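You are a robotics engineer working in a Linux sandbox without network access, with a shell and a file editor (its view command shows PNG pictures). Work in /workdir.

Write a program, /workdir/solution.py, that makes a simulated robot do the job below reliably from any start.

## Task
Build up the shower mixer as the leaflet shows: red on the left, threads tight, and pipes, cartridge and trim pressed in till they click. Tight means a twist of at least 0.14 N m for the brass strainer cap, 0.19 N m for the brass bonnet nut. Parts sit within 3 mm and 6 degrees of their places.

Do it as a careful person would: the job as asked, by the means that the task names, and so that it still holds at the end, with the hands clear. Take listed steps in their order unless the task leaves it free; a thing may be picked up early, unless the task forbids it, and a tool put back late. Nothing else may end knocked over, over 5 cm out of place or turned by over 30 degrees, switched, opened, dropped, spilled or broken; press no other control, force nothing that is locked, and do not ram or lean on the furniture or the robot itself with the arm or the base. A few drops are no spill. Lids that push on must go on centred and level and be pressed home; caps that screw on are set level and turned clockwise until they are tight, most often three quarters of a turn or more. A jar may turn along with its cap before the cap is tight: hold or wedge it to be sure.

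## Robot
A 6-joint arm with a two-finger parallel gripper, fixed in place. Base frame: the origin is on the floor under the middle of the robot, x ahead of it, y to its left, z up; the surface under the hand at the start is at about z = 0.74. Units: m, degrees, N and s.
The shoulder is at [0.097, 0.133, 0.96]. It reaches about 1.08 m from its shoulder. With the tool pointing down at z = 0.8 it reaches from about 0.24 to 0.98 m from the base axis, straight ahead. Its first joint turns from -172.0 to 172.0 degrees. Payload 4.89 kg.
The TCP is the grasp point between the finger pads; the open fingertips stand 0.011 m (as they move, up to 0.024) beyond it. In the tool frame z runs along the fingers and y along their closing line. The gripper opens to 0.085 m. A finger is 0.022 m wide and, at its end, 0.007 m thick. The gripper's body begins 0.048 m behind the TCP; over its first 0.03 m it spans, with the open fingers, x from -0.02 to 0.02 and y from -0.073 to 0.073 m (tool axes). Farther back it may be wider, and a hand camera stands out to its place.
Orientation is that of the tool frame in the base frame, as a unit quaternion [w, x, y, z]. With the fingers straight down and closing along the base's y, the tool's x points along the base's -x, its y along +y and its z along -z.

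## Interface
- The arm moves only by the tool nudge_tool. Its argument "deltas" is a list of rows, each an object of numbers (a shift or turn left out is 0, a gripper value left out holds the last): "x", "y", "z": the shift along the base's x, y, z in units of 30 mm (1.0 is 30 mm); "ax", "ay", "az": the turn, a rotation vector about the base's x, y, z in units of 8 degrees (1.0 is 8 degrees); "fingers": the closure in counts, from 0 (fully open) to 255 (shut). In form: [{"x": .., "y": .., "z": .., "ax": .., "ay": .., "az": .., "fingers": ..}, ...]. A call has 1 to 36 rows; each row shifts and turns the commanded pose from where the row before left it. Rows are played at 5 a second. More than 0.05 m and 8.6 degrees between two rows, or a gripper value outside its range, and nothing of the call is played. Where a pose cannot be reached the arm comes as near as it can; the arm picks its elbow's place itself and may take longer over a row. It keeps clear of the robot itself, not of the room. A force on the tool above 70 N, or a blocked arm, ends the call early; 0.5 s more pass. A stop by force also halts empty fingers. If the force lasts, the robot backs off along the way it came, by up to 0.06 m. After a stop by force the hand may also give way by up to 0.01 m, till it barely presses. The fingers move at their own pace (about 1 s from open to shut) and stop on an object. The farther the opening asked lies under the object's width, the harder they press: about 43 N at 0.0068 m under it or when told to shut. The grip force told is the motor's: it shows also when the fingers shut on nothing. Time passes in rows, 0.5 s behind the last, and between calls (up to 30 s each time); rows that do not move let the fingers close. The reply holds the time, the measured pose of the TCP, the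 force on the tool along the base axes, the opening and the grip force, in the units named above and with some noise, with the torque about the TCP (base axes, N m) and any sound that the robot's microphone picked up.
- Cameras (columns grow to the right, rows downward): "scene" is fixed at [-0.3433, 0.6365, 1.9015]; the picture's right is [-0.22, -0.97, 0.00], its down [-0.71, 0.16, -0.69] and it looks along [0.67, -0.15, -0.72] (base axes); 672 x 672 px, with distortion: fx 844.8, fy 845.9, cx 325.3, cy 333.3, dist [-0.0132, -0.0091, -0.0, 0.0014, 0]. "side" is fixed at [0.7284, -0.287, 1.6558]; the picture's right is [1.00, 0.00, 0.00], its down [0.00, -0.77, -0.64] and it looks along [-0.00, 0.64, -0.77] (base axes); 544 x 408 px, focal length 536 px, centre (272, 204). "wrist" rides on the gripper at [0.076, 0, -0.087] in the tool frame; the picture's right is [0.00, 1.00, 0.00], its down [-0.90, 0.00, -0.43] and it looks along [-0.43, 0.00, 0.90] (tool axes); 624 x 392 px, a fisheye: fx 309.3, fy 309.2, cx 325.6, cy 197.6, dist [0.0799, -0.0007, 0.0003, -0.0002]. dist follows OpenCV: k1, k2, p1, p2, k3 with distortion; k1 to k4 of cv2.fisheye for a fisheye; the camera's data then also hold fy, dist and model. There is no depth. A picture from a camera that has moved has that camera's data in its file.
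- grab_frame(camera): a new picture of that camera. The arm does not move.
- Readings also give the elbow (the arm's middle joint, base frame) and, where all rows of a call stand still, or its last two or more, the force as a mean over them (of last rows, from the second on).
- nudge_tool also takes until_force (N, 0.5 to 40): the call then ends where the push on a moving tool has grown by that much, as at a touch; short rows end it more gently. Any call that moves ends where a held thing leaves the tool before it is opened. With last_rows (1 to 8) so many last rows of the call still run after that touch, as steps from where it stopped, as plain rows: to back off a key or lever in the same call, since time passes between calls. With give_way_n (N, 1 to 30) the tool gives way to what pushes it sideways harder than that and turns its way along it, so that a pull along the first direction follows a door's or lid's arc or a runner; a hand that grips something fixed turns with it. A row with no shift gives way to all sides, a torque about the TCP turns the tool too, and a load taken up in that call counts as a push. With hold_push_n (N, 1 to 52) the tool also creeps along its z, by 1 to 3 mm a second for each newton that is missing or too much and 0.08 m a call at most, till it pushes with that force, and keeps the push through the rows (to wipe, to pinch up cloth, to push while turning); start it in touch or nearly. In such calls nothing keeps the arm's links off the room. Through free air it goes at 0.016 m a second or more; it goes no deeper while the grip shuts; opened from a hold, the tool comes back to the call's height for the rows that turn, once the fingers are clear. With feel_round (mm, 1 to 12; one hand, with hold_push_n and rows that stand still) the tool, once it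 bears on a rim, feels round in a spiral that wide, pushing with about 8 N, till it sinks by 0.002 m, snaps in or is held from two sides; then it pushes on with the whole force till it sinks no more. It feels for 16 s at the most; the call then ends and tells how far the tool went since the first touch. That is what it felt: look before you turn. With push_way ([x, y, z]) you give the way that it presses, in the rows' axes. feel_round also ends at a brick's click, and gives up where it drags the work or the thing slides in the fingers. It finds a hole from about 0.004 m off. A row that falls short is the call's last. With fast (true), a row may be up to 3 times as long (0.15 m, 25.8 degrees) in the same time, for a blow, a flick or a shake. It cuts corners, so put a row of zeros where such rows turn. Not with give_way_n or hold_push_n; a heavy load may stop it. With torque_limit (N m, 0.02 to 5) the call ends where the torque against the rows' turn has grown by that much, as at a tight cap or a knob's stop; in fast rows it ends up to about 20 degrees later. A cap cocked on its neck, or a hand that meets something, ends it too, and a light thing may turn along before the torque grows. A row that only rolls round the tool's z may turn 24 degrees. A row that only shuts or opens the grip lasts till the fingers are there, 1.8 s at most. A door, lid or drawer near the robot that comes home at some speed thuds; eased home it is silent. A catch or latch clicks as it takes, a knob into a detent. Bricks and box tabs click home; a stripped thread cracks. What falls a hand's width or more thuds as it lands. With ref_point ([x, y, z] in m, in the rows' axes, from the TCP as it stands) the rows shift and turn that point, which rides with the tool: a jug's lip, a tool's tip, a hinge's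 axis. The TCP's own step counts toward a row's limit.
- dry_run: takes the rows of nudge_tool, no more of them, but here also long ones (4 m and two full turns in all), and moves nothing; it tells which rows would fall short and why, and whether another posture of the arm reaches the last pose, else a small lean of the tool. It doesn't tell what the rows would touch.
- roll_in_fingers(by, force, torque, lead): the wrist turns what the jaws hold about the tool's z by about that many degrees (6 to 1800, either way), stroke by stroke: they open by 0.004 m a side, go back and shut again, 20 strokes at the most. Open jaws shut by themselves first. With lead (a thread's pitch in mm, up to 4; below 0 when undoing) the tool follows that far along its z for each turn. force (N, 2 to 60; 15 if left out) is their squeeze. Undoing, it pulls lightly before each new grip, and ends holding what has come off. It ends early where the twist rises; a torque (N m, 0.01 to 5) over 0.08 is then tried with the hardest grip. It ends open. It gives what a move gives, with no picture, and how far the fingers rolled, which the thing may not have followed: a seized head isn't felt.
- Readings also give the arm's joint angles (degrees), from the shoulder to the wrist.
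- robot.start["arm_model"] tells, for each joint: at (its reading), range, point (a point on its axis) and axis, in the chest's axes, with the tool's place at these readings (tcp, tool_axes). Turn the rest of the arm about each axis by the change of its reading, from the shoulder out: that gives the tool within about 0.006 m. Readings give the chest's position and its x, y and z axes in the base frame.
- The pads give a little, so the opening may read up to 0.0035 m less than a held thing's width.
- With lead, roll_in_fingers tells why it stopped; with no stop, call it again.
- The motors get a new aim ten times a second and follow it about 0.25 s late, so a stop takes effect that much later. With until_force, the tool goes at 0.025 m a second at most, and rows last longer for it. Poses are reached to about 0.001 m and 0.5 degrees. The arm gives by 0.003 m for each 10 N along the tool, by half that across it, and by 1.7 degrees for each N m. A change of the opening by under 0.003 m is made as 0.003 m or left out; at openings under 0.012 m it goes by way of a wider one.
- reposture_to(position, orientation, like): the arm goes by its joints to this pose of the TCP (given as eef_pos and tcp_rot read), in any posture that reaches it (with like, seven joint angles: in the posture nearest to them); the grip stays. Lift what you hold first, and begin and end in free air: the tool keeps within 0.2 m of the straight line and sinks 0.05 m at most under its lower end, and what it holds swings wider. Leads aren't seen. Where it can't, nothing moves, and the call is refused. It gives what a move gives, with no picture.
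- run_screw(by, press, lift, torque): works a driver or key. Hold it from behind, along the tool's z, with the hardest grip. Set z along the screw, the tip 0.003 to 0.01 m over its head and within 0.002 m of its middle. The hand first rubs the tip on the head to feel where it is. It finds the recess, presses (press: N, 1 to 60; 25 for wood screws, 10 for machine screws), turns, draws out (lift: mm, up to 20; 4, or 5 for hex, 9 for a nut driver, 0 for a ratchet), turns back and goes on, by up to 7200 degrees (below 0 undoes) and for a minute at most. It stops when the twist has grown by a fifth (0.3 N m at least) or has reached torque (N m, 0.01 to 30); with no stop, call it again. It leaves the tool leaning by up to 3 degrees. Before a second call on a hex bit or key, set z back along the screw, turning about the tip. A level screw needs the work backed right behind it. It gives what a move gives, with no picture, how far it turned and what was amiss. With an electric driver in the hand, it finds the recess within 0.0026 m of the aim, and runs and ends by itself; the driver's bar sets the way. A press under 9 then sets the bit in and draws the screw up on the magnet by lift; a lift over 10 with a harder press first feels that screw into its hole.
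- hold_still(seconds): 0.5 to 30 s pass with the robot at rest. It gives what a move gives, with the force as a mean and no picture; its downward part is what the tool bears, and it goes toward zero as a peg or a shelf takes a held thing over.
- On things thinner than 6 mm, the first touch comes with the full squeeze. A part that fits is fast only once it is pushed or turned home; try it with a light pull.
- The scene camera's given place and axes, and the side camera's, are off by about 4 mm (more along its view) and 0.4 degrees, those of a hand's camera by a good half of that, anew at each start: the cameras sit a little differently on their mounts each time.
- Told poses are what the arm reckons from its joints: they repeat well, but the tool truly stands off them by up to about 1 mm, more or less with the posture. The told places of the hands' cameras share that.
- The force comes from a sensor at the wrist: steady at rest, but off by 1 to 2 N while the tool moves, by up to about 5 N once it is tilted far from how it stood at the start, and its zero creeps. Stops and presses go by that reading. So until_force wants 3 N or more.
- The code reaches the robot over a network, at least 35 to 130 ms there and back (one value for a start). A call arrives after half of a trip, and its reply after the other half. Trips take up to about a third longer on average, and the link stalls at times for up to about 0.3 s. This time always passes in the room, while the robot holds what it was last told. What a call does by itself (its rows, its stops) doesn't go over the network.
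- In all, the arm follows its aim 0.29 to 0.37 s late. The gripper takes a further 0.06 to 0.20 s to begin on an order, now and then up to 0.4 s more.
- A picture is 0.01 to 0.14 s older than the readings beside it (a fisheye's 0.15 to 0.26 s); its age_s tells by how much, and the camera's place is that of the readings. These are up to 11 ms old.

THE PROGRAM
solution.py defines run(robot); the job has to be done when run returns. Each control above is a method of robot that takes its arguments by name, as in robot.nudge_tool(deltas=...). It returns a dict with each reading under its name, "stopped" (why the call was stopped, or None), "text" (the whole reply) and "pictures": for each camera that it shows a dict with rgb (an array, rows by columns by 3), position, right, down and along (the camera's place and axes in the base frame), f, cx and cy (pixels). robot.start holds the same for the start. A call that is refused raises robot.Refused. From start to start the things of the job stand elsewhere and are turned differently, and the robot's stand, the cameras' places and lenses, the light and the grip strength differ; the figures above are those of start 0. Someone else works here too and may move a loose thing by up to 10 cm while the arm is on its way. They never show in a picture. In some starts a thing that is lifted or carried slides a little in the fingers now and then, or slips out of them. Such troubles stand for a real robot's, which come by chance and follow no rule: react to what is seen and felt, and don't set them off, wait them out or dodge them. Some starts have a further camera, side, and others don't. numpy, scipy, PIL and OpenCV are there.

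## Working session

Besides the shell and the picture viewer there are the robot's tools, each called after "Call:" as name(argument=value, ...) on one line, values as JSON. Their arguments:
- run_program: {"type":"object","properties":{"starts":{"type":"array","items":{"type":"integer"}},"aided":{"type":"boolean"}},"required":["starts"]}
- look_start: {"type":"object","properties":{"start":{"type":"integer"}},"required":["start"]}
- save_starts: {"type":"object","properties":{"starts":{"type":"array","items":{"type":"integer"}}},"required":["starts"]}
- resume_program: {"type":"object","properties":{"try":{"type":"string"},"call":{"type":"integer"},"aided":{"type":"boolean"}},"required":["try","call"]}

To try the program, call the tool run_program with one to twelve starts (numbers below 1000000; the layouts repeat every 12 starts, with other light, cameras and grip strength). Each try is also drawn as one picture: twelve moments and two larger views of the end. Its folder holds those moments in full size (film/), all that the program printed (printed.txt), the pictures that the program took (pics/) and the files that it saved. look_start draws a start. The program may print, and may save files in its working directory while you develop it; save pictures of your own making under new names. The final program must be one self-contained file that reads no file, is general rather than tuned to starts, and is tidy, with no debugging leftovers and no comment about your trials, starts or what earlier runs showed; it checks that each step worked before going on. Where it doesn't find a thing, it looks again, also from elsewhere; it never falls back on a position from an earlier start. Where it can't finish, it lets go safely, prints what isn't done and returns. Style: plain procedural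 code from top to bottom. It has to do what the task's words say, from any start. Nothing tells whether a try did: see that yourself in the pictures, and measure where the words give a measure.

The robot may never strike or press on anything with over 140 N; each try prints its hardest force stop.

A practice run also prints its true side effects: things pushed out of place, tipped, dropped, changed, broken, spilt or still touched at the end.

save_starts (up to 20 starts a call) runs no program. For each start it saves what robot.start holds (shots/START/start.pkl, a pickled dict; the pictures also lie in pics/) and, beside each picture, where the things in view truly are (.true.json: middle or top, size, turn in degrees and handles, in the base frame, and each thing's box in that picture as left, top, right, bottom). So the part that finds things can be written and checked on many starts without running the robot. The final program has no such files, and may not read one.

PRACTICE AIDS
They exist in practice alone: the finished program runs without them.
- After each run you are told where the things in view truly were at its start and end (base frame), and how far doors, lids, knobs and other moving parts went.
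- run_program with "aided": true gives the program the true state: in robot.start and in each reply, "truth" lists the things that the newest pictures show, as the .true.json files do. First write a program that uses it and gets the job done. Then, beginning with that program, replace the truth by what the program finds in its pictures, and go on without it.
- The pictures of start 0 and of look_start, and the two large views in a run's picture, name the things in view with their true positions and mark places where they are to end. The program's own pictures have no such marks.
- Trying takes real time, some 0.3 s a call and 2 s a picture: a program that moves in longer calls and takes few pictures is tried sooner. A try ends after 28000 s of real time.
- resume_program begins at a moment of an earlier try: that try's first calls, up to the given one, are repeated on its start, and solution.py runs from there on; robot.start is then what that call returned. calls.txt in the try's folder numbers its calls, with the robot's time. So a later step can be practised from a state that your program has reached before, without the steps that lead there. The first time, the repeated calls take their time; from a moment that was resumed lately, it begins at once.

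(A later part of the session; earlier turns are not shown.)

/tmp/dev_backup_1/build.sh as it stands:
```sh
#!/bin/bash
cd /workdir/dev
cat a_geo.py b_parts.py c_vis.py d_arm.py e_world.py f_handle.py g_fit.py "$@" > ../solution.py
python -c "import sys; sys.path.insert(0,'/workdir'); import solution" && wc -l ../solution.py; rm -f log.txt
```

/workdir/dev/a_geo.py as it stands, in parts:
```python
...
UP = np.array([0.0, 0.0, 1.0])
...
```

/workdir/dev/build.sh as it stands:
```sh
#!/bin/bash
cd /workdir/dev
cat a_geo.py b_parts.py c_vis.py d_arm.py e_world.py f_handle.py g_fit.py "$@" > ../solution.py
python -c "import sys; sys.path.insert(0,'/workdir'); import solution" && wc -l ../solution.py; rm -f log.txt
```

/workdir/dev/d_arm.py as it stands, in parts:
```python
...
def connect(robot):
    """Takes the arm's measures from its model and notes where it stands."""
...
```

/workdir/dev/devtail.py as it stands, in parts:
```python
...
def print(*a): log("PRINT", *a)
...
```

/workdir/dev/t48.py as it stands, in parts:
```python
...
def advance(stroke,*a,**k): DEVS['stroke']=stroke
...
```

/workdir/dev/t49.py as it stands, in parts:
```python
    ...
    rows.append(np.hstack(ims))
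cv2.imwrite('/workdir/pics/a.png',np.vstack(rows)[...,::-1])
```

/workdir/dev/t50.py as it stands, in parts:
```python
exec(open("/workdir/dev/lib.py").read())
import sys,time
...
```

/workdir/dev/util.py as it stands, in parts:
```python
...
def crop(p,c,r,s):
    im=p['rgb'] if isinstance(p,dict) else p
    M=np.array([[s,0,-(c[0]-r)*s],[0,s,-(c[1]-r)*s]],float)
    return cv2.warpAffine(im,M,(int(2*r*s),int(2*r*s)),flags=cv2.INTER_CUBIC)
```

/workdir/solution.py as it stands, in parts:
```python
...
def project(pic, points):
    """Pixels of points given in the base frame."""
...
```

Call:
run_program(starts=[147,148,149,150,151,152,153,154,155,156,157,158], aided=false)

```text
start 147: the program ran to its end; ended at 1249 s after 625 calls; force stops 0; side effects: none; picture: runs/032_start147/film.png
truly, at the start (base frame, m): inlet strainer middle [0.259, 0.744, 0.76], turned -57.0 degrees; inlet strainer middle [0.615, 0.606, 0.76], turned 131.0 degrees; red limit ring middle [0.712, 0.228, 0.746], turned -165.0 degrees; chrome sleeve middle [0.774, 0.474, 0.77], turned 119.0 degrees; red supply pipe middle [0.347, 0.708, 0.748], turned -101.0 degrees; brass strainer cap middle [0.387, 0.448, 0.753], turned 135.0 degrees; blue supply pipe middle [0.615, 0.443, 0.748], turned -171.0 degrees; brass strainer cap middle [0.67, 0.502, 0.753], turned -180.0 degrees; valve cartridge middle [0.153, 0.682, 0.753], turned 117.0 degrees; brass bonnet nut middle [0.552, 0.289, 0.749], turned 169.0 degrees; chrome trim plate middle [0.306, 0.986, 0.759], turned -65.0 degrees; shower lever middle [0.519, 0.148, 0.755], turned -1.0 degrees; white lever button middle [0.541, 0.631, 0.748], turned 21.0 degrees
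truly, at the end (base frame, m): inlet strainer middle [0.513, 0.491, 0.812], turned -85.0 degrees; inlet strainer middle [0.42, 0.585, 0.812], turned 140.0 degrees; red limit ring middle [0.467, 0.537, 0.856], turned -133.0 degrees; chrome sleeve middle [0.466, 0.537, 0.845], turned 135.0 degrees; red supply pipe middle [0.361, 0.643, 0.796], turned -141.0 degrees; brass strainer cap middle [0.42, 0.584, 0.825], turned -60.0 degrees; blue supply pipe middle [0.572, 0.432, 0.796], turned 46.0 degrees; brass strainer cap middle [0.513, 0.491, 0.825], turned -13.0 degrees; valve cartridge middle [0.468, 0.539, 0.845], turned -46.0 degrees; brass bonnet nut middle [0.466, 0.538, 0.841], turned -6.0 degrees; chrome trim plate middle [0.466, 0.538, 0.858], turned -45.0 degrees; shower lever middle [0.444, 0.515, 0.893], turned -45.0 degrees; white lever button middle [0.467, 0.538, 0.91], turned 1.0 degrees; leaflet middle [0.69, 0.786, 0.873], turned -44.0 degrees
Fitting the plate: the fingers did not get hold of the button.

start 148: the program ran to its end; ended at 1141 s after 569 calls; force stops 0; side effects: none; picture: runs/032_start148/film.png
truly, at the start (base frame, m): inlet strainer middle [0.364, 0.478, 0.76], turned 13.0 degrees; inlet strainer middle [0.676, 0.616, 0.76], turned 165.0 degrees; red limit ring middle [0.74, 0.324, 0.746], turned 8.0 degrees; chrome sleeve middle [0.501, 0.422, 0.77], turned 54.0 degrees; red supply pipe middle [0.406, 0.787, 0.748], turned -132.0 degrees; brass strainer cap middle [0.434, 0.673, 0.753], turned -47.0 degrees; blue supply pipe middle [0.712, 0.517, 0.748], turned -131.0 degrees; brass strainer cap middle [0.855, 0.274, 0.753], turned -71.0 degrees; valve cartridge middle [0.159, 0.701, 0.753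], turned -146.0 degrees; brass bonnet nut middle [0.628, 0.35, 0.749], turned -72.0 degrees; chrome trim plate middle [0.398, 0.965, 0.757], turned -92.0 degrees; shower lever middle [0.821, 0.41, 0.755], turned -9.0 degrees; white lever button middle [0.599, 0.683, 0.748], turned -59.0 degrees
truly, at the end (base frame, m): inlet strainer middle [0.491, 0.584, 0.812], turned 12.0 degrees; inlet strainer middle [0.584, 0.491, 0.812], turned 161.0 degrees; red limit ring middle [0.538, 0.537, 0.856], turned 30.0 degrees; chrome sleeve middle [0.537, 0.537, 0.845], turned 60.0 degrees; red supply pipe middle [0.432, 0.643, 0.796], turned 152.0 degrees; brass strainer cap middle [0.491, 0.584, 0.825], turned 79.0 degrees; blue supply pipe middle [0.643, 0.432, 0.796], turned -136.0 degrees; brass strainer cap middle [0.584, 0.491, 0.825], turned 115.0 degrees; valve cartridge middle [0.539, 0.539, 0.845], turned -45.0 degrees; brass bonnet nut middle [0.537, 0.537, 0.841], turned 109.0 degrees; chrome trim plate middle [0.537, 0.537, 0.858], turned -45.0 degrees; shower lever middle [0.515, 0.515, 0.893], turned -45.0 degrees; white lever button middle [0.537, 0.537, 0.91], turned -65.0 degrees; leaflet middle [0.781, 0.782, 0.873], turned -45.0 degrees

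start 149: the program ran to its end; ended at 1234 s after 633 calls; force stops 0; side effects: none; picture: runs/032_start149/film.png
truly, at the start (base frame, m): inlet strainer middle [0.316, 0.504, 0.76], turned -96.0 degrees; inlet strainer middle [0.5, 0.355, 0.76], turned -18.0 degrees; red limit ring middle [0.593, 0.352, 0.746], turned -144.0 degrees; chrome sleeve middle [0.908, 0.258, 0.77], turned 15.0 degrees; red supply pipe middle [0.297, 0.725, 0.748], turned -138.0 degrees; brass strainer cap middle [0.193, 0.684, 0.753], turned 10.0 degrees; blue supply pipe middle [0.708, 0.362, 0.748], turned -166.0 degrees; brass strainer cap middle [0.659, 0.443, 0.753], turned 4.0 degrees; valve cartridge middle [0.271, 0.542, 0.753], turned 144.0 degrees; brass bonnet nut middle [0.734, 0.475, 0.749], turned -136.0 degrees; chrome trim plate middle [0.264, 0.885, 0.757], turned 176.0 degrees; shower lever middle [0.779, 0.262, 0.755], turned -51.0 degrees; white lever button middle [0.491, 0.22, 0.748], turned 32.0 degrees
truly, at the end (base frame, m): inlet strainer middle [0.455, 0.549, 0.812], turned -102.0 degrees; inlet strainer middle [0.549, 0.456, 0.812], turned -12.0 degrees; red limit ring middle [0.502, 0.502, 0.856], turned -128.0 degrees; chrome sleeve middle [0.502, 0.503, 0.845], turned 52.0 degrees; red supply pipe middle [0.396, 0.608, 0.796], turned -141.0 degrees; brass strainer cap middle [0.549, 0.456, 0.825], turned 131.0 degrees; blue supply pipe middle [0.607, 0.397, 0.796], turned 56.0 degrees; brass strainer cap middle [0.455, 0.549, 0.825], turned -142.0 degrees; valve cartridge middle [0.503, 0.504, 0.845], turned -42.0 degrees; brass bonnet nut middle [0.502, 0.502, 0.841], turned 29.0 degrees; chrome trim plate middle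 [0.502, 0.502, 0.858], turned -45.0 degrees; shower lever middle [0.48, 0.48, 0.893], turned -45.0 degrees; white lever button middle [0.502, 0.503, 0.91], turned 58.0 degrees; leaflet middle [0.744, 0.686, 0.873], turned -44.0 degrees
Fitting the sleeve: the fingers met something on their way to the sleeve.

start 150: the program ran to its end; ended at 1319 s after 647 calls; force stops 0; side effects: none; picture: runs/032_start150/film.png
truly, at the start (base frame, m): inlet strainer middle [0.315, 0.566, 0.76], turned 151.0 degrees; inlet strainer middle [0.59, 0.215, 0.76], turned 114.0 degrees; red limit ring middle [0.758, 0.541, 0.746], turned -63.0 degrees; chrome sleeve middle [0.801, 0.471, 0.77], turned -128.0 degrees; red supply pipe middle [0.481, 0.635, 0.748], turned -142.0 degrees; brass strainer cap middle [0.688, 0.609, 0.753], turned 50.0 degrees; blue supply pipe middle [0.773, 0.3, 0.748], turned -128.0 degrees; brass strainer cap middle [0.743, 0.061, 0.753], turned -122.0 degrees; valve cartridge middle [0.26, 0.659, 0.753], turned 94.0 degrees; brass bonnet nut middle [0.643, 0.169, 0.749], turned 67.0 degrees; chrome trim plate middle [0.45, 0.916, 0.759], turned 80.0 degrees; shower lever middle [0.951, 0.363, 0.755], turned 17.0 degrees; white lever button middle [0.639, 0.658, 0.748], turned -167.0 degrees
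truly, at the end (base frame, m): inlet strainer middle [0.561, 0.514, 0.812], turned 133.0 degrees; inlet strainer middle [0.655, 0.42, 0.812], turned 131.0 degrees; red limit ring middle [0.608, 0.467, 0.856], turned -60.0 degrees; chrome sleeve middle [0.608, 0.467, 0.845], turned -122.0 degrees; red supply pipe middle [0.502, 0.572, 0.796], turned -137.0 degrees; brass strainer cap middle [0.561, 0.514, 0.825], turned -137.0 degrees; blue supply pipe middle [0.713, 0.361, 0.796], turned 50.0 degrees; brass strainer cap middle [0.655, 0.42, 0.825], turned 65.0 degrees; valve cartridge middle [0.609, 0.468, 0.845], turned -46.0 degrees; brass bonnet nut middle [0.608, 0.467, 0.841], turned -107.0 degrees; chrome trim plate middle [0.608, 0.467, 0.858], turned -45.0 degrees; shower lever middle [0.586, 0.445, 0.893], turned -45.0 degrees; white lever button middle [0.608, 0.467, 0.91], turned -176.0 degrees; leaflet middle [0.847, 0.707, 0.873], turned -45.0 degrees

start 151: the program ran to its end; ended at 1622 s after 804 calls; force stops 0; side effects: none; picture: runs/032_start151/film.png
truly, at the start (base frame, m): inlet strainer middle [0.073, 0.633, 0.76], turned 39.0 degrees; inlet strainer middle [0.305, 0.833, 0.76], turned 51.0 degrees; red limit ring middle [0.113, 0.923, 0.746], turned -144.0 degrees; chrome sleeve middle [0.127, 0.664, 0.77], turned 179.0 degrees; red supply pipe middle [-0.037, 0.755, 0.748], turned 96.0 degrees; brass strainer cap middle [0.105, 0.522, 0.753], turned 170.0 degrees; blue supply pipe middle [0.391, 0.8, 0.748], turned -95.0 degrees; brass strainer cap middle [0.238, 0.639, 0.753], turned 123.0 degrees; valve cartridge middle [-0.179, 0.605, 0.753], turned -62.0 degrees; brass bonnet nut middle [0.674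, 0.706, 0.749], turned 26.0 degrees; chrome trim plate middle [-0.045, 0.845, 0.763], turned -151.0 degrees; shower lever middle [0.428, 0.904, 0.755], turned -173.0 degrees; white lever button middle [0.185, 0.93, 0.748], turned 87.0 degrees
truly, at the end (base frame, m): 
Fitting the cap: the fingers did not get hold of the cap.
Fitting the cap: the cap does not go in.
Fitting the sleeve: the sleeve slipped out of the fingers.

start 152: the program ran to its end; ended at 1136 s after 584 calls; force stops 0; side effects: none; picture: runs/032_start152/film.png
truly, at the start (base frame, m): inlet strainer middle [0.503, 0.635, 0.76], turned -19.0 degrees; inlet strainer middle [0.387, 0.576, 0.76], turned 112.0 degrees; red limit ring middle [0.575, 0.6, 0.746], turned 31.0 degrees; chrome sleeve middle [0.721, 0.475, 0.77], turned 144.0 degrees; red supply pipe middle [0.403, 0.645, 0.748], turned -130.0 degrees; brass strainer cap middle [0.256, 0.83, 0.753], turned -89.0 degrees; blue supply pipe middle [0.659, 0.293, 0.748], turned -173.0 degrees; brass strainer cap middle [0.875, 0.47, 0.753], turned 75.0 degrees; valve cartridge middle [0.194, 0.591, 0.753], turned -159.0 degrees; brass bonnet nut middle [0.546, 0.225, 0.749], turned 118.0 degrees; chrome trim plate middle [0.401, 0.898, 0.761], turned 118.0 degrees; shower lever middle [0.886, 0.194, 0.755], turned 53.0 degrees; white lever button middle [0.469, 0.143, 0.748], turned -36.0 degrees
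truly, at the end (base frame, m): inlet strainer middle [0.549, 0.456, 0.812], turned -33.0 degrees; inlet strainer middle [0.456, 0.549, 0.812], turned 106.0 degrees; red limit ring middle [0.503, 0.502, 0.856], turned 69.0 degrees; chrome sleeve middle [0.502, 0.503, 0.845], turned 157.0 degrees; red supply pipe middle [0.397, 0.608, 0.796], turned -140.0 degrees; brass strainer cap middle [0.455, 0.549, 0.825], turned 57.0 degrees; blue supply pipe middle [0.608, 0.397, 0.796], turned 47.0 degrees; brass strainer cap middle [0.549, 0.455, 0.825], turned -107.0 degrees; valve cartridge middle [0.504, 0.504, 0.845], turned -42.0 degrees; brass bonnet nut middle [0.502, 0.502, 0.841], turned -61.0 degrees; chrome trim plate middle [0.502, 0.502, 0.858], turned -45.0 degrees; shower lever middle [0.48, 0.48, 0.893], turned -45.0 degrees; white lever button middle [0.502, 0.502, 0.91], turned 2.0 degrees; leaflet middle [0.719, 0.742, 0.873], turned -47.0 degrees

start 153: the program ran to its end; ended at 1364 s after 675 calls; force stops 0; side effects: none; picture: runs/032_start153/film.png
truly, at the start (base frame, m): inlet strainer middle [0.615, 0.203, 0.76], turned 104.0 degrees; inlet strainer middle [0.998, 0.221, 0.76], turned 129.0 degrees; red limit ring middle [0.892, -0.011, 0.746], turned 172.0 degrees; chrome sleeve middle [0.674, 0.404, 0.77], turned -18.0 degrees; red supply pipe middle [0.554, 0.535, 0.748], turned -115.0 degrees; brass strainer cap middle [0.473, 0.229, 0.753], turned 128.0 degrees; blue supply pipe middle [0.797, 0.193, 0.748], turned -122.0 degrees; brass strainer cap middle [0.986, 0.088, 0.753], turned -3.0 degrees; valve cartridge middle [0.371, 0.368, 0.753], turned 173.0 degrees; brass bonnet nut middle [0.804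, 0.01, 0.749], turned 55.0 degrees; chrome trim plate middle [0.54, 0.672, 0.762], turned 97.0 degrees; shower lever middle [0.839, 0.276, 0.755], turned -98.0 degrees; white lever button middle [0.704, 0.154, 0.748], turned -140.0 degrees; trim plate rest middle [0.582, 0.666, 0.746], turned -25.0 degrees
truly, at the end (base frame, m): inlet strainer middle [0.596, 0.336, 0.812], turned 117.0 degrees; inlet strainer middle [0.69, 0.243, 0.812], turned 146.0 degrees; red limit ring middle [0.644, 0.29, 0.856], turned -164.0 degrees; chrome sleeve middle [0.643, 0.29, 0.845], turned -26.0 degrees; red supply pipe middle [0.538, 0.396, 0.796], turned 48.0 degrees; brass strainer cap middle [0.597, 0.337, 0.825], turned -59.0 degrees; blue supply pipe middle [0.749, 0.185, 0.796], turned 49.0 degrees; brass strainer cap middle [0.69, 0.244, 0.825], turned 172.0 degrees; valve cartridge middle [0.645, 0.292, 0.845], turned -44.0 degrees; brass bonnet nut middle [0.643, 0.29, 0.841], turned -115.0 degrees; chrome trim plate middle [0.643, 0.29, 0.858], turned -45.0 degrees; shower lever middle [0.621, 0.268, 0.893], turned -45.0 degrees; white lever button middle [0.644, 0.29, 0.91], turned -141.0 degrees; leaflet middle [0.938, 0.48, 0.873], turned -46.0 degrees
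Fitting the cartridge: the cartridge slipped out of the fingers.

start 154: the program ran to its end; ended at 1543 s after 766 calls; force stops 0; side effects: none; picture: runs/032_start154/film.png
truly, at the start (base frame, m): inlet strainer middle [0.487, 0.729, 0.76], turned -93.0 degrees; inlet strainer middle [0.771, 0.418, 0.76], turned 102.0 degrees; red limit ring middle [0.796, 0.138, 0.746], turned -120.0 degrees; chrome sleeve middle [0.558, 0.599, 0.77], turned -51.0 degrees; red supply pipe middle [0.37, 0.666, 0.748], turned -124.0 degrees; brass strainer cap middle [0.232, 0.781, 0.753], turned 62.0 degrees; blue supply pipe middle [0.677, 0.414, 0.748], turned -140.0 degrees; brass strainer cap middle [0.667, 0.198, 0.753], turned -73.0 degrees; valve cartridge middle [0.221, 0.659, 0.753], turned -30.0 degrees; brass bonnet nut middle [0.325, 0.372, 0.749], turned -162.0 degrees; chrome trim plate middle [0.369, 0.918, 0.759], turned 70.0 degrees; shower lever middle [0.849, 0.294, 0.755], turned -127.0 degrees; white lever button middle [0.452, 0.411, 0.748], turned -163.0 degrees
truly, at the end (base frame, m): inlet strainer middle [0.456, 0.549, 0.812], turned -100.0 degrees; inlet strainer middle [0.549, 0.455, 0.812], turned 113.0 degrees; red limit ring middle [0.502, 0.502, 0.856], turned -84.0 degrees; chrome sleeve middle [0.502, 0.503, 0.845], turned 17.0 degrees; red supply pipe middle [0.397, 0.608, 0.796], turned -138.0 degrees; brass strainer cap middle [0.455, 0.549, 0.825], turned -156.0 degrees; blue supply pipe middle [0.608, 0.397, 0.796], turned 54.0 degrees; brass strainer cap middle [0.549, 0.455, 0.825], turned 116.0 degrees; valve cartridge middle [0.503, 0.503, 0.845], turned -43.0 degrees; brass bonnet nut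 middle [0.502, 0.502, 0.841], turned -9.0 degrees; chrome trim plate middle [0.502, 0.502, 0.858], turned -45.0 degrees; shower lever middle [0.48, 0.478, 0.893], turned -45.0 degrees; white lever button middle [0.502, 0.501, 0.91], turned -162.0 degrees; leaflet middle [0.746, 0.665, 0.873], turned -45.0 degrees
Fitting the cartridge: the cartridge slipped out of the fingers.
Fitting the plate: the plate slipped out of the fingers.
Fitting the plate: the plate is no longer where it was.
Fitting the plate: the plate slipped out of the fingers.

start 155: the program ran to its end; ended at 1362 s after 679 calls; force stops 0; side effects: none; picture: runs/032_start155/film.png
truly, at the start (base frame, m): inlet strainer middle [0.363, 0.731, 0.76], turned -135.0 degrees; inlet strainer middle [0.786, 0.33, 0.76], turned 36.0 degrees; red limit ring middle [0.692, 0.159, 0.746], turned 154.0 degrees; chrome sleeve middle [0.599, 0.347, 0.77], turned -4.0 degrees; red supply pipe middle [0.432, 0.644, 0.748], turned -121.0 degrees; brass strainer cap middle [0.468, 0.406, 0.753], turned -48.0 degrees; blue supply pipe middle [0.873, 0.406, 0.748], turned -112.0 degrees; brass strainer cap middle [0.955, 0.491, 0.753], turned -50.0 degrees; valve cartridge middle [0.262, 0.812, 0.753], turned -16.0 degrees; brass bonnet nut middle [0.781, 0.194, 0.749], turned 43.0 degrees; chrome trim plate middle [0.41, 0.905, 0.759], turned -140.0 degrees; shower lever middle [0.788, 0.485, 0.755], turned 121.0 degrees; white lever button middle [0.697, 0.509, 0.748], turned 62.0 degrees
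truly, at the end (base frame, m): inlet strainer middle [0.526, 0.549, 0.812], turned -154.0 degrees; inlet strainer middle [0.62, 0.456, 0.812], turned 48.0 degrees; red limit ring middle [0.572, 0.502, 0.856], turned -167.0 degrees; chrome sleeve middle [0.573, 0.503, 0.845], turned 9.0 degrees; red supply pipe middle [0.467, 0.608, 0.796], turned -165.0 degrees; brass strainer cap middle [0.526, 0.549, 0.825], turned 109.0 degrees; blue supply pipe middle [0.678, 0.397, 0.796], turned -141.0 degrees; brass strainer cap middle [0.619, 0.455, 0.825], turned 97.0 degrees; valve cartridge middle [0.574, 0.504, 0.845], turned -47.0 degrees; brass bonnet nut middle [0.573, 0.502, 0.841], turned -110.0 degrees; chrome trim plate middle [0.573, 0.502, 0.858], turned -45.0 degrees; shower lever middle [0.551, 0.48, 0.893], turned -44.0 degrees; white lever button middle [0.573, 0.503, 0.91], turned 76.0 degrees; leaflet middle [0.785, 0.788, 0.873], turned -43.0 degrees
Fitting the nut: the fingers did not get hold of the nut.

start 156: the program ran to its end; ended at 1322 s after 666 calls; force stops 0; side effects: none; picture: runs/032_start156/film.png
truly, at the start (base frame, m): inlet strainer middle [0.629, 0.655, 0.76], turned -142.0 degrees; inlet strainer middle [0.872, 0.458, 0.76], turned 33.0 degrees; red limit ring middle [0.944, 0.335, 0.746], turned -66.0 degrees; chrome sleeve middle [1.013, 0.161, 0.77], turned -12.0 degrees; red supply pipe middle [0.505, 0.609, 0.748], turned -143.0 degrees; brass strainer cap middle [0.472, 0.525, 0.753], turned -36.0 degrees; blue supply pipe middle [0.674, 0.308, 0.748], turned -96.0 degrees; brass strainer cap middle [0.793, 0.22, 0.753], turned -72.0 degrees; valve cartridge middle [0.322, 0.585, 0.753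], turned -24.0 degrees; brass bonnet nut middle [0.836, 0.405, 0.749], turned -102.0 degrees; chrome trim plate middle [0.478, 0.875, 0.758], turned 33.0 degrees; shower lever middle [1.045, 0.243, 0.755], turned 51.0 degrees; white lever button middle [0.917, 0.154, 0.748], turned -174.0 degrees
truly, at the end (base frame, m): inlet strainer middle [0.562, 0.513, 0.812], turned -163.0 degrees; inlet strainer middle [0.655, 0.42, 0.812], turned 36.0 degrees; red limit ring middle [0.608, 0.467, 0.856], turned -41.0 degrees; chrome sleeve middle [0.608, 0.467, 0.845], turned 10.0 degrees; red supply pipe middle [0.503, 0.572, 0.796], turned -154.0 degrees; brass strainer cap middle [0.561, 0.513, 0.825], turned 178.0 degrees; blue supply pipe middle [0.714, 0.361, 0.796], turned 51.0 degrees; brass strainer cap middle [0.655, 0.42, 0.825], turned 109.0 degrees; valve cartridge middle [0.61, 0.468, 0.845], turned -44.0 degrees; brass bonnet nut middle [0.608, 0.467, 0.841], turned 73.0 degrees; chrome trim plate middle [0.608, 0.467, 0.858], turned -45.0 degrees; shower lever middle [0.586, 0.444, 0.893], turned -45.0 degrees; white lever button middle [0.608, 0.467, 0.91], turned -146.0 degrees; leaflet middle [0.837, 0.68, 0.873], turned -47.0 degrees
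Fitting the lever: the lever slipped out of the fingers.

start 157: the program ran to its end; ended at 1252 s after 625 calls; force stops 0; side effects: none; picture: runs/032_start157/film.png
truly, at the start (base frame, m): inlet strainer middle [0.511, 0.608, 0.76], turned 45.0 degrees; inlet strainer middle [0.476, 0.376, 0.76], turned 93.0 degrees; red limit ring middle [0.808, 0.48, 0.746], turned 100.0 degrees; chrome sleeve middle [0.828, 0.171, 0.77], turned 147.0 degrees; red supply pipe middle [0.379, 0.691, 0.748], turned -115.0 degrees; brass strainer cap middle [0.636, 0.514, 0.753], turned 119.0 degrees; blue supply pipe middle [0.794, 0.35, 0.748], turned -171.0 degrees; brass strainer cap middle [0.404, 0.462, 0.753], turned 153.0 degrees; valve cartridge middle [0.312, 0.632, 0.753], turned -100.0 degrees; brass bonnet nut middle [0.614, 0.265, 0.749], turned 139.0 degrees; chrome trim plate middle [0.402, 0.778, 0.763], turned 53.0 degrees; shower lever middle [0.872, 0.398, 0.755], turned -116.0 degrees; white lever button middle [0.683, 0.485, 0.748], turned -59.0 degrees
truly, at the end (base frame, m): inlet strainer middle [0.491, 0.514, 0.812], turned 40.0 degrees; inlet strainer middle [0.584, 0.42, 0.812], turned 92.0 degrees; red limit ring middle [0.537, 0.467, 0.856], turned 109.0 degrees; chrome sleeve middle [0.537, 0.467, 0.845], turned 177.0 degrees; red supply pipe middle [0.432, 0.572, 0.796], turned 45.0 degrees; brass strainer cap middle [0.584, 0.42, 0.825], turned -82.0 degrees; blue supply pipe middle [0.643, 0.361, 0.796], turned 173.0 degrees; brass strainer cap middle [0.491, 0.513, 0.825], turned -43.0 degrees; valve cartridge middle [0.539, 0.468, 0.845], turned -43.0 degrees; brass bonnet nut middle [0.537, 0.467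, 0.841], turned -43.0 degrees; chrome trim plate middle [0.537, 0.467, 0.858], turned -45.0 degrees; shower lever middle [0.515, 0.444, 0.893], turned -45.0 degrees; white lever button middle [0.538, 0.467, 0.91], turned -71.0 degrees; leaflet middle [0.766, 0.73, 0.873], turned -47.0 degrees

start 158: the program ran to its end; ended at 1582 s after 770 calls; force stops 0; side effects: none; picture: runs/032_start158/film.png
truly, at the start (base frame, m): inlet strainer middle [0.307, 0.689, 0.76], turned 116.0 degrees; inlet strainer middle [0.686, 0.506, 0.76], turned -26.0 degrees; red limit ring middle [0.727, 0.378, 0.746], turned -46.0 degrees; chrome sleeve middle [0.854, 0.163, 0.77], turned 170.0 degrees; red supply pipe middle [0.346, 0.599, 0.748], turned -130.0 degrees; brass strainer cap middle [0.5, 0.642, 0.753], turned 40.0 degrees; blue supply pipe middle [0.606, 0.335, 0.748], turned -151.0 degrees; brass strainer cap middle [0.818, 0.416, 0.753], turned -38.0 degrees; valve cartridge middle [0.201, 0.797, 0.753], turned -28.0 degrees; brass bonnet nut middle [0.414, 0.444, 0.749], turned -67.0 degrees; chrome trim plate middle [0.39, 0.932, 0.758], turned 123.0 degrees; shower lever middle [0.708, 0.264, 0.755], turned -66.0 degrees; white lever button middle [0.876, 0.403, 0.748], turned 32.0 degrees
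truly, at the end (base frame, m): inlet strainer middle [0.62, 0.456, 0.812], turned 84.0 degrees; inlet strainer middle [0.526, 0.549, 0.812], turned -17.0 degrees; red limit ring middle [0.572, 0.502, 0.856], turned -37.0 degrees; chrome sleeve middle [0.572, 0.503, 0.845], turned -158.0 degrees; red supply pipe middle [0.467, 0.608, 0.796], turned 50.0 degrees; brass strainer cap middle [0.526, 0.549, 0.825], turned -162.0 degrees; blue supply pipe middle [0.678, 0.397, 0.796], turned 53.0 degrees; brass strainer cap middle [0.619, 0.456, 0.825], turned 132.0 degrees; valve cartridge middle [0.574, 0.503, 0.845], turned -45.0 degrees; brass bonnet nut middle [0.573, 0.502, 0.841], turned 83.0 degrees; chrome trim plate middle [0.573, 0.502, 0.858], turned -45.0 degrees; shower lever middle [0.551, 0.478, 0.893], turned -44.0 degrees; white lever button middle [0.573, 0.501, 0.91], turned 49.0 degrees; leaflet middle [0.803, 0.737, 0.873], turned -50.0 degrees
Fitting the nut: the nut is no longer where it was.
Fitting the plate: the plate slipped out of the fingers.
Fitting the lever: the lever does not go in.
```

View /workdir/runs/032_start151/film.png

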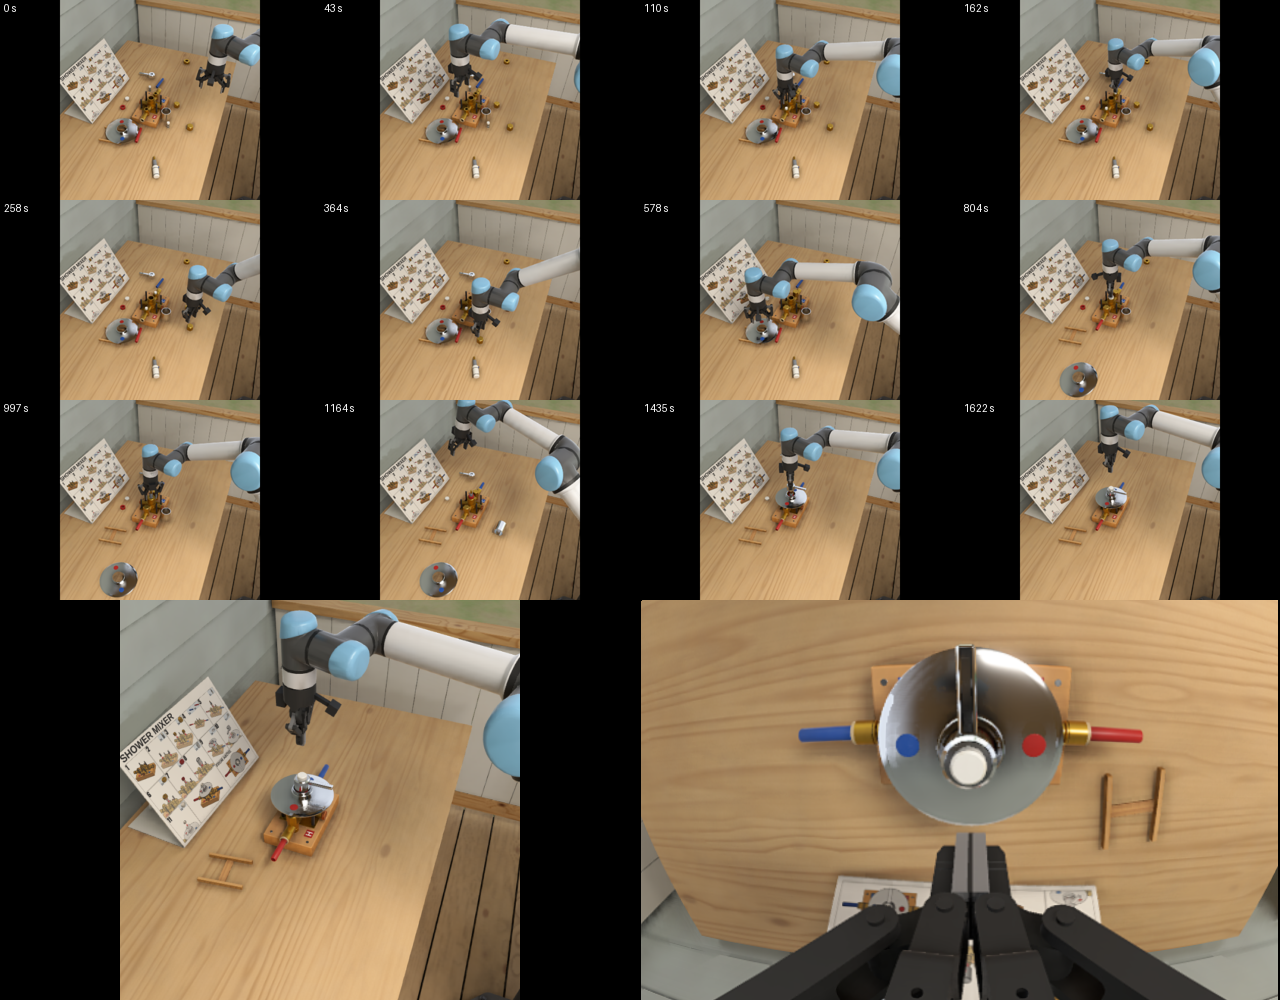

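```bash
cd /workdir/runs; ls 032_start151 032_start151/film; ls 032_start151/pics | tail -5; cat 032_start151/printed.txt; tail -5 032_start151/calls.txt; grep -l "Not fitted" 032_*/printed.txt
```

```text
032_start151:
calls.txt
film
film.png
pics
printed.txt
solution.py

032_start151/film:
00_0s.png
01_43s.png
02_110s.png
03_162s.png
04_258s.png
05_364s.png
06_578s.png
07_804s.png
08_997s.png
09_1164s.png
10_1435s.png
11_1622s.png
798_wrist.png
815_wrist.json
815_wrist.png
824_wrist.json
824_wrist.png
Fitting the cap: the fingers did not get hold of the cap.
Fitting the cap: the cap does not go in.
Fitting the sleeve: the sleeve slipped out of the fingers.
800 1616.4 s hold_still
801 1617.5 s nudge_tool
802 1618.6 s hold_still
803 1620.1 s nudge_tool
804 1622.2 s nudge_tool
```

```bash
cd /workdir/dev; cat > xprobe.py <<'E'


def run(robot):
    connect(robot)
    seen = {}
    for k in range(3):
        r = robot.grab_frame(camera=("scene", "wrist", "wrist")[k])
        for o in r.get("truth") or []:
            seen[(o["name"], tuple(np.round(o["centre"], 3)))] = o
        if k == 1:
            advance(0.1 * UP)
    for o in seen.values():
        print(o["name"], np.round(o["centre"], 4).tolist(), o["tilt"], o["yaw"])
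E
./build.sh xprobe.py
```

```text
1648 ../solution.py
```

Call:
resume_program(try="032_start151", call=804, aided=true)

```text
start 151: the program ran to its end; ended at 1625 s after 4 calls; force stops 0; side effects: none; picture: runs/033_start151/film.png
truly, at the start (base frame, m): inlet strainer middle [0.073, 0.633, 0.76], turned 39.0 degrees; inlet strainer middle [0.305, 0.833, 0.76], turned 51.0 degrees; red limit ring middle [0.113, 0.923, 0.746], turned -144.0 degrees; chrome sleeve middle [0.127, 0.664, 0.77], turned 179.0 degrees; red supply pipe middle [-0.037, 0.755, 0.748], turned 96.0 degrees; brass strainer cap middle [0.105, 0.522, 0.753], turned 170.0 degrees; blue supply pipe middle [0.391, 0.8, 0.748], turned -95.0 degrees; brass strainer cap middle [0.238, 0.639, 0.753], turned 123.0 degrees; valve cartridge middle [-0.179, 0.605, 0.753], turned -62.0 degrees; brass bonnet nut middle [0.674, 0.706, 0.749], turned 26.0 degrees; chrome trim plate middle [-0.045, 0.845, 0.763], turned -151.0 degrees; shower lever middle [0.428, 0.904, 0.755], turned -173.0 degrees; white lever button middle [0.185, 0.93, 0.748], turned 87.0 degrees
truly, at the end (base frame, m):
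```

```bash
cd /workdir; cat runs/033_start151/printed.txt; ls runs/033_start151 runs/033_start151/pics | head -30; cp dev/old/v30/solution.py solution.py; tail -3 solution.py; grep -E "FELT|true-own" runs/031_start139/log.txt | head -5 | cut -c1-200
```

```text
runs/033_start151:
calls.txt
film
film.png
pics
printed.txt
solution.py

runs/033_start151/pics:
867_scene.json
867_scene.png
868_wrist.json
868_wrist.png
870_wrist.json
870_wrist.png
            print(f"Stopped: {setback}.")
    if len(WORLD["fitted"]) < len(ORDER):
        print("Not fitted:", ", ".join(name for name, *_ in ORDER[len(WORLD["fitted"]):]))
[34] refine strainer q 0.97 moved 0.5mm 0.0deg true-own [-0.5, 0.4, 0.0] tilt 0
[41] grip strainer q 0.37 seen [-0.1, -0.1, -0.0] [0.0, -0.1, 0.0] taken [0.0, 0.0, 0.0] true-own [-0.5, 0.3, 0.1] tilt 1
[55] FELT strainer -0.4 fast False t 115
[57] refine strainer q 0.93 moved 0.5mm 0.0deg true-own [-0.2, -0.1, 0.0] tilt 0
[64] grip strainer q 0.40 seen [-0.1, 0.0, -0.3] [0.1, -0.1, 0.0] taken [0.0, 0.0, 0.0] true-own [-0.1, 0.3, -0.7] tilt 0
```

```bash
cd /workdir/dev; cat > t51.py <<'E'
import pickle,glob,numpy as np
for d in sorted(glob.glob('/workdir/runs/02[5-9]_start*')+glob.glob('/workdir/runs/03[01]_start*')):
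    if int(d.split('start')[1])%12!=7: continue
    fs=sorted(glob.glob(d+'/w*.pkl'))
    if not fs: continue
    n=[len(pickle.load(open(f,'rb'))['truth'] or []) for f in fs]
    print(d.split('/')[-1],len(fs),n[-14:])
E
python t51.py; ls ../runs/032_start151/pics | tail -8; cat ../runs/033_start151/pics/868_wrist.json; ls ../runs/033_start151/film
```

```text
025_start79 77 [15, 15, 15, 15, 14, 13, 15, 15, 15, 15, 15, 15, 13, 15]
026_start91 111 [15, 14, 13, 13, 13, 13, 13, 13, 15, 15, 15, 15, 13, 15]
028_start103 151 [15, 13, 13, 13, 13, 13, 13, 14, 15, 14, 14, 15, 14, 13]
029_start115 73 [15, 15, 14, 15, 15, 15, 14, 13, 15, 15, 15, 15, 13, 15]
030_start127 136 [13, 13, 13, 14, 15, 14, 14, 15, 14, 13, 15, 15, 15, 15]
031_start139 162 [15, 14, 14, 15, 14, 13, 15, 15, 15, 15, 15, 15, 15, 15]
796_wrist.json
796_wrist.png
798_wrist.json
798_wrist.png
815_wrist.json
815_wrist.png
824_wrist.json
824_wrist.png
{"position": [0.1508, 0.6835, 1.132], "right": [-1.0, -0.0076, 0.0057], "down": [-0.0044, 0.9039, 0.4277], "along": [-0.0084, 0.4277, -0.9039], "f": 309.3, "cx": 325.6, "cy": 197.6, "fy": 309.2, "dist": [0.0799, -0.0007, 0.0003, -0.0002], "model": "fisheye", "age_s": 0.175}00_0s.png
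01_54s.png
02_110s.png
03_182s.png
04_258s.png
05_410s.png
06_578s.png
07_847s.png
08_997s.png
09_1229s.png
10_1435s.png
11_1625s.png
```

View /workdir/runs/033_start151/pics/867_scene.png

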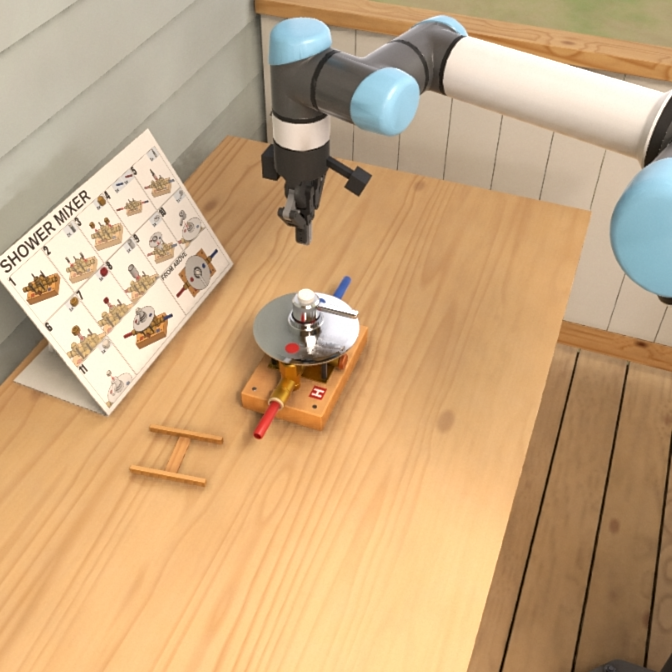

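```bash
cd /workdir/dev; grep -n grab_frame ../runs/032_start151/calls.txt | tail -8; cat > xprobe.py <<'E'


def run(robot):
    for camera in ("scene", "wrist"):
        r = robot.grab_frame(camera=camera)
        print(camera, list(r), len(r.get("truth") or []))
        for o in r.get("truth") or []:
            print(o["name"], np.round(o["centre"], 4).tolist(), o["tilt"], o["yaw"])
E
./build.sh xprobe.py
```

```text
676:676 1384.6 s grab_frame
692:692 1413.9 s grab_frame
702:702 1435.2 s grab_frame
722:722 1478.5 s grab_frame
737:737 1494.6 s grab_frame
739:739 1501.3 s grab_frame
755:755 1537.4 s grab_frame
764:764 1556.1 s grab_frame
1643 ../solution.py
```

Call:
resume_program(try="032_start151", call=764, aided=true)

```text
start 151: the program ran to its end; ended at 1556 s after 2 calls; force stops 0; side effects: wj index is still touched; picture: runs/034_start151/film.png
truly, at the start (base frame, m): inlet strainer middle [0.073, 0.633, 0.76], turned 39.0 degrees; inlet strainer middle [0.305, 0.833, 0.76], turned 51.0 degrees; red limit ring middle [0.113, 0.923, 0.746], turned -144.0 degrees; chrome sleeve middle [0.127, 0.664, 0.77], turned 179.0 degrees; red supply pipe middle [-0.037, 0.755, 0.748], turned 96.0 degrees; brass strainer cap middle [0.105, 0.522, 0.753], turned 170.0 degrees; blue supply pipe middle [0.391, 0.8, 0.748], turned -95.0 degrees; brass strainer cap middle [0.238, 0.639, 0.753], turned 123.0 degrees; valve cartridge middle [-0.179, 0.605, 0.753], turned -62.0 degrees; brass bonnet nut middle [0.674, 0.706, 0.749], turned 26.0 degrees; chrome trim plate middle [-0.045, 0.845, 0.763], turned -151.0 degrees; shower lever middle [0.428, 0.904, 0.755], turned -173.0 degrees; white lever button middle [0.185, 0.93,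 0.748], turned 87.0 degrees
truly, at the end (base frame, m): 
scene ['stopped', 'text', 'taken', 'truth', 'pictures'] 0
wrist ['stopped', 'text', 'taken', 'truth', 'pictures'] 0
```

Call:
resume_program(try="032_start151", call=10, aided=true)

```text
start 151: the program ran to its end; ended at 24 s after 2 calls; force stops 0; side effects: none; picture: runs/035_start151/film.png
truly, at the start (base frame, m): inlet strainer middle [0.073, 0.633, 0.76], turned 39.0 degrees; inlet strainer middle [0.305, 0.833, 0.76], turned 51.0 degrees; red limit ring middle [0.113, 0.923, 0.746], turned -144.0 degrees; chrome sleeve middle [0.127, 0.664, 0.77], turned 179.0 degrees; red supply pipe middle [-0.037, 0.755, 0.748], turned 96.0 degrees; brass strainer cap middle [0.105, 0.522, 0.753], turned 170.0 degrees; blue supply pipe middle [0.391, 0.8, 0.748], turned -95.0 degrees; brass strainer cap middle [0.238, 0.639, 0.753], turned 123.0 degrees; valve cartridge middle [-0.179, 0.605, 0.753], turned -62.0 degrees; brass bonnet nut middle [0.674, 0.706, 0.749], turned 26.0 degrees; chrome trim plate middle [-0.045, 0.845, 0.763], turned -151.0 degrees; shower lever middle [0.428, 0.904, 0.755], turned -173.0 degrees; white lever button middle [0.185, 0.93, 0.748], turned 87.0 degrees
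truly, at the end (base frame, m): inlet strainer middle [0.073, 0.633, 0.76], turned 39.0 degrees; inlet strainer middle [0.305, 0.833, 0.76], turned 51.0 degrees; red limit ring middle [0.113, 0.923, 0.746], turned -144.0 degrees; chrome sleeve middle [0.127, 0.664, 0.77], turned 179.0 degrees; red supply pipe middle [-0.037, 0.755, 0.748], turned 96.0 degrees; brass strainer cap middle [0.105, 0.522, 0.753], turned 170.0 degrees; blue supply pipe middle [0.391, 0.8, 0.748], turned -95.0 degrees; brass strainer cap middle [0.238, 0.639, 0.753], turned 123.0 degrees; valve cartridge middle [-0.179, 0.605, 0.753], turned -62.0 degrees; brass bonnet nut middle [0.674, 0.706, 0.749], turned 26.0 degrees; chrome trim plate middle [-0.045, 0.845, 0.763], turned -151.0 degrees; shower lever middle [0.428, 0.904, 0.755], turned -173.0 degrees; white lever button middle [0.185, 0.93, 0.748], turned 87.0 degrees
scene ['stopped', 'text', 'taken', 'truth', 'pictures'] 13
inlet strainer [0.073, 0.633, 0.76] 0 39.0
inlet strainer [0.305, 0.833, 0.76] 0 51.0
red limit ring [0.113, 0.923, 0.746] 0 -144.0
chrome sleeve [0.127, 0.664, 0.77] 0 179.0
red supply pipe [-0.037, 0.755, 0.748] 90 96.0
brass strainer cap [0.105, 0.522, 0.753] 0 170.0
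blue supply pipe [0.391, 0.8, 0.748] 90 -95.0
brass strainer cap [0.238, 0.639, 0.753] 0 123.0
valve cartridge [-0.179, 0.605, 0.753] 90 -62.0
brass bonnet nut [0.674, 0.706, 0.749] 0 26.0
chrome trim plate [-0.045, 0.845, 0.763] 0 -151.0
shower lever [0.428, 0.904, 0.755] 0 -173.0
white lever button [0.185, 0.93, 0.748] 0 87.0
wrist ['stopped', 'text', 'taken', 'truth', 'pictures'] 13
inlet strainer [0.073, 0.633, 0.76] 0 39.0
inlet strainer [0.305, 0.833, 0.76] 0 51.0
red limit ring [0.113, 0.923, 0.746] 0 -144.0
chrome sleeve [0.127, 0.664, 0.77] 0 179.0
red supply pipe [-0.037, 0.755, 0.748] 90 96.0
brass strainer cap [0.105, 0.522, 0.753] 0 170.0
blue supply pipe [0.391, 0.8, 0.748] 90 -95.0
brass strainer cap [0.238, 0.639, 0.753] 0 123.0
valve cartridge [-0.179, 0.605, 0.753] 90 -62.0
brass bonnet nut [0.674, 0.706, 0.749] 0 26.0
chrome trim plate [-0.045, 0.845, 0.763] 0 -151.0
shower lever [0.428, 0.904, 0.755] 0 -173.0
white lever button [0.185, 0.93, 0.748] 0 87.0
```

```bash
cd /workdir; grep grab_frame runs/032_start151/calls.txt | awk '{printf "%s:%d ", $1, $2}'
```

```text
2:5 4:9 6:13 8:17 10:23 12:26 14:30 16:33 18:36 20:39 22:42 24:45 26:48 28:51 30:54 32:57 34:79 44:97 59:129 66:143 80:171 87:186 89:189 91:193 93:196 95:199 97:202 99:205 101:209 103:211 105:214 107:217 109:220 111:231 113:236 115:240 117:244 119:256 126:272 164:338 166:342 168:347 170:351 172:363 179:378 216:469 222:483 258:577 271:605 279:619 304:663 312:676 335:713 349:741 351:745 353:750 355:754 357:763 364:782 405:842 420:870 426:886 473:1017 486:1047 494:1063 528:1114 538:1133 540:1136 542:1140 544:1143 546:1146 548:1149 550:1152 552:1155 554:1158 556:1161 558:1164 560:1167 562:1175 564:1179 566:1184 568:1188 570:1194 586:1224 588:1229 590:1233 592:1237 594:1245 602:1262 633:1311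 645:1336 658:1359 674:1376 676:1384 692:1413 702:1435 722:1478 737:1494 739:1501 755:1537 764:1556 
```

Call:
resume_program(try="032_start151", call=658, aided=true)

```text
start 151: the program ran to its end; ended at 1193 s after 2 calls; force stops 8, the hardest at 91 N; side effects: none; picture: runs/036_start151/film.png
truly, at the start (base frame, m): inlet strainer middle [0.073, 0.633, 0.76], turned 39.0 degrees; inlet strainer middle [0.305, 0.833, 0.76], turned 51.0 degrees; red limit ring middle [0.113, 0.923, 0.746], turned -144.0 degrees; chrome sleeve middle [0.127, 0.664, 0.77], turned 179.0 degrees; red supply pipe middle [-0.037, 0.755, 0.748], turned 96.0 degrees; brass strainer cap middle [0.105, 0.522, 0.753], turned 170.0 degrees; blue supply pipe middle [0.391, 0.8, 0.748], turned -95.0 degrees; brass strainer cap middle [0.238, 0.639, 0.753], turned 123.0 degrees; valve cartridge middle [-0.179, 0.605, 0.753], turned -62.0 degrees; brass bonnet nut middle [0.674, 0.706, 0.749], turned 26.0 degrees; chrome trim plate middle [-0.045, 0.845, 0.763], turned -151.0 degrees; shower lever middle [0.428, 0.904, 0.755], turned -173.0 degrees; white lever button middle [0.185, 0.93, 0.748], turned 87.0 degrees
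truly, at the end (base frame, m): inlet strainer middle [0.084, 0.76, 0.812], turned 40.0 degrees; inlet strainer middle [0.305, 0.814, 0.76], turned 47.0 degrees; red limit ring middle [0.113, 0.923, 0.746], turned -144.0 degrees; chrome sleeve middle [-0.16, 0.53, 0.77], turned -138.0 degrees; red supply pipe middle [-0.037, 0.755, 0.748], turned 96.0 degrees; brass strainer cap middle [0.112, 0.52, 0.753], turned 162.0 degrees; blue supply pipe middle [0.391, 0.8, 0.748], turned -95.0 degrees; brass strainer cap middle [0.235, 0.571, 0.753], turned 119.0 degrees; valve cartridge middle [-0.179, 0.605, 0.753], turned -62.0 degrees; brass bonnet nut middle [0.674, 0.706, 0.749], turned 26.0 degrees; chrome trim plate middle [-0.045, 0.845, 0.763], turned -151.0 degrees; shower lever middle [0.428, 0.904, 0.755], turned -173.0 degrees; white lever button middle [0.185, 0.93, 0.748], turned 87.0 degrees
scene ['stopped', 'text', 'taken', 'truth', 'pictures'] 13
inlet strainer [0.084, 0.76, 0.812] 0 40.0
inlet strainer [0.305, 0.814, 0.76] 0 47.0
red limit ring [0.113, 0.923, 0.746] 0 -144.0
chrome sleeve [-0.16, 0.53, 0.77] 0 -138.0
red supply pipe [-0.037, 0.755, 0.748] 90 96.0
brass strainer cap [0.112, 0.52, 0.753] 0 162.0
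blue supply pipe [0.391, 0.8, 0.748] 90 -95.0
brass strainer cap [0.235, 0.571, 0.753] 0 119.0
valve cartridge [-0.179, 0.605, 0.753] 90 -62.0
brass bonnet nut [0.674, 0.706, 0.749] 0 26.0
chrome trim plate [-0.045, 0.845, 0.763] 0 -151.0
shower lever [0.428, 0.904, 0.755] 0 -173.0
white lever button [0.185, 0.93, 0.748] 0 87.0
wrist ['stopped', 'text', 'taken', 'truth', 'pictures'] 13
inlet strainer [0.084, 0.76, 0.812] 0 40.0
inlet strainer [0.305, 0.814, 0.76] 0 47.0
red limit ring [0.113, 0.923, 0.746] 0 -144.0
chrome sleeve [-0.16, 0.53, 0.77] 0 -138.0
red supply pipe [-0.037, 0.755, 0.748] 90 96.0
brass strainer cap [0.112, 0.52, 0.753] 0 162.0
blue supply pipe [0.391, 0.8, 0.748] 90 -95.0
brass strainer cap [0.235, 0.571, 0.753] 0 119.0
valve cartridge [-0.179, 0.605, 0.753] 90 -62.0
brass bonnet nut [0.674, 0.706, 0.749] 0 26.0
chrome trim plate [-0.045, 0.845, 0.763] 0 -151.0
shower lever [0.428, 0.904, 0.755] 0 -173.0
white lever button [0.185, 0.93, 0.748] 0 87.0
```

```bash
cd /workdir/dev; cp old/v30/solution.py ../solution.py; cat > t52.py <<'E'
exec(open("/workdir/dev/lib.py").read())
import json,os
d='/workdir/runs/032_start151/pics/'
fs=sorted(glob.glob(d+'*_wrist.png'),key=lambda f:int(os.path.basename(f).split('_')[0]))
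calls=[l.split() for l in open(d+'../calls.txt') if 'grab_frame' in l]
fs=fs[len(fs)-len(calls):]
at={int(c[0]):(f,c[1]) for c,f in zip(calls,fs)}
ims=[]
for n in (89,101,168,312,540,554,674,692,737):
    f,t=at[n];p=json.load(open(f[:-3]+'json'));p={k:np.array(v) if isinstance(v,list) else v for k,v in p.items()}
    p['rgb']=cv2.imread(f)[...,::-1].copy()
    c=np.array([0.15,0.76,0.83]);r=float(np.clip(309*0.13/np.linalg.norm(c-p['position']),60,170))
    im=cv2.resize(crop(p,project(p,c),r,200/r),(400,400));cv2.putText(im,t+' s',(5,20),0,.7,(0,255,0),2);ims.append(im)
cv2.imwrite('/workdir/pics/a.png',np.vstack([np.hstack(ims[k:k+3]) for k in (0,3,6)])[...,::-1])
tot=0;emp=[]
for r in sorted(glob.glob('/workdir/runs/02[4-9]_start*')+glob.glob('/workdir/runs/03[01]_start*')):
    ws=sorted(glob.glob(r+'/w*.pkl'))
    if ws:
        tot+=1
        if not pickle.load(open(ws[-1],'rb'))['truth']: emp.append(r)
print(tot,emp)
E
python t52.py
```

```text
76 []
```

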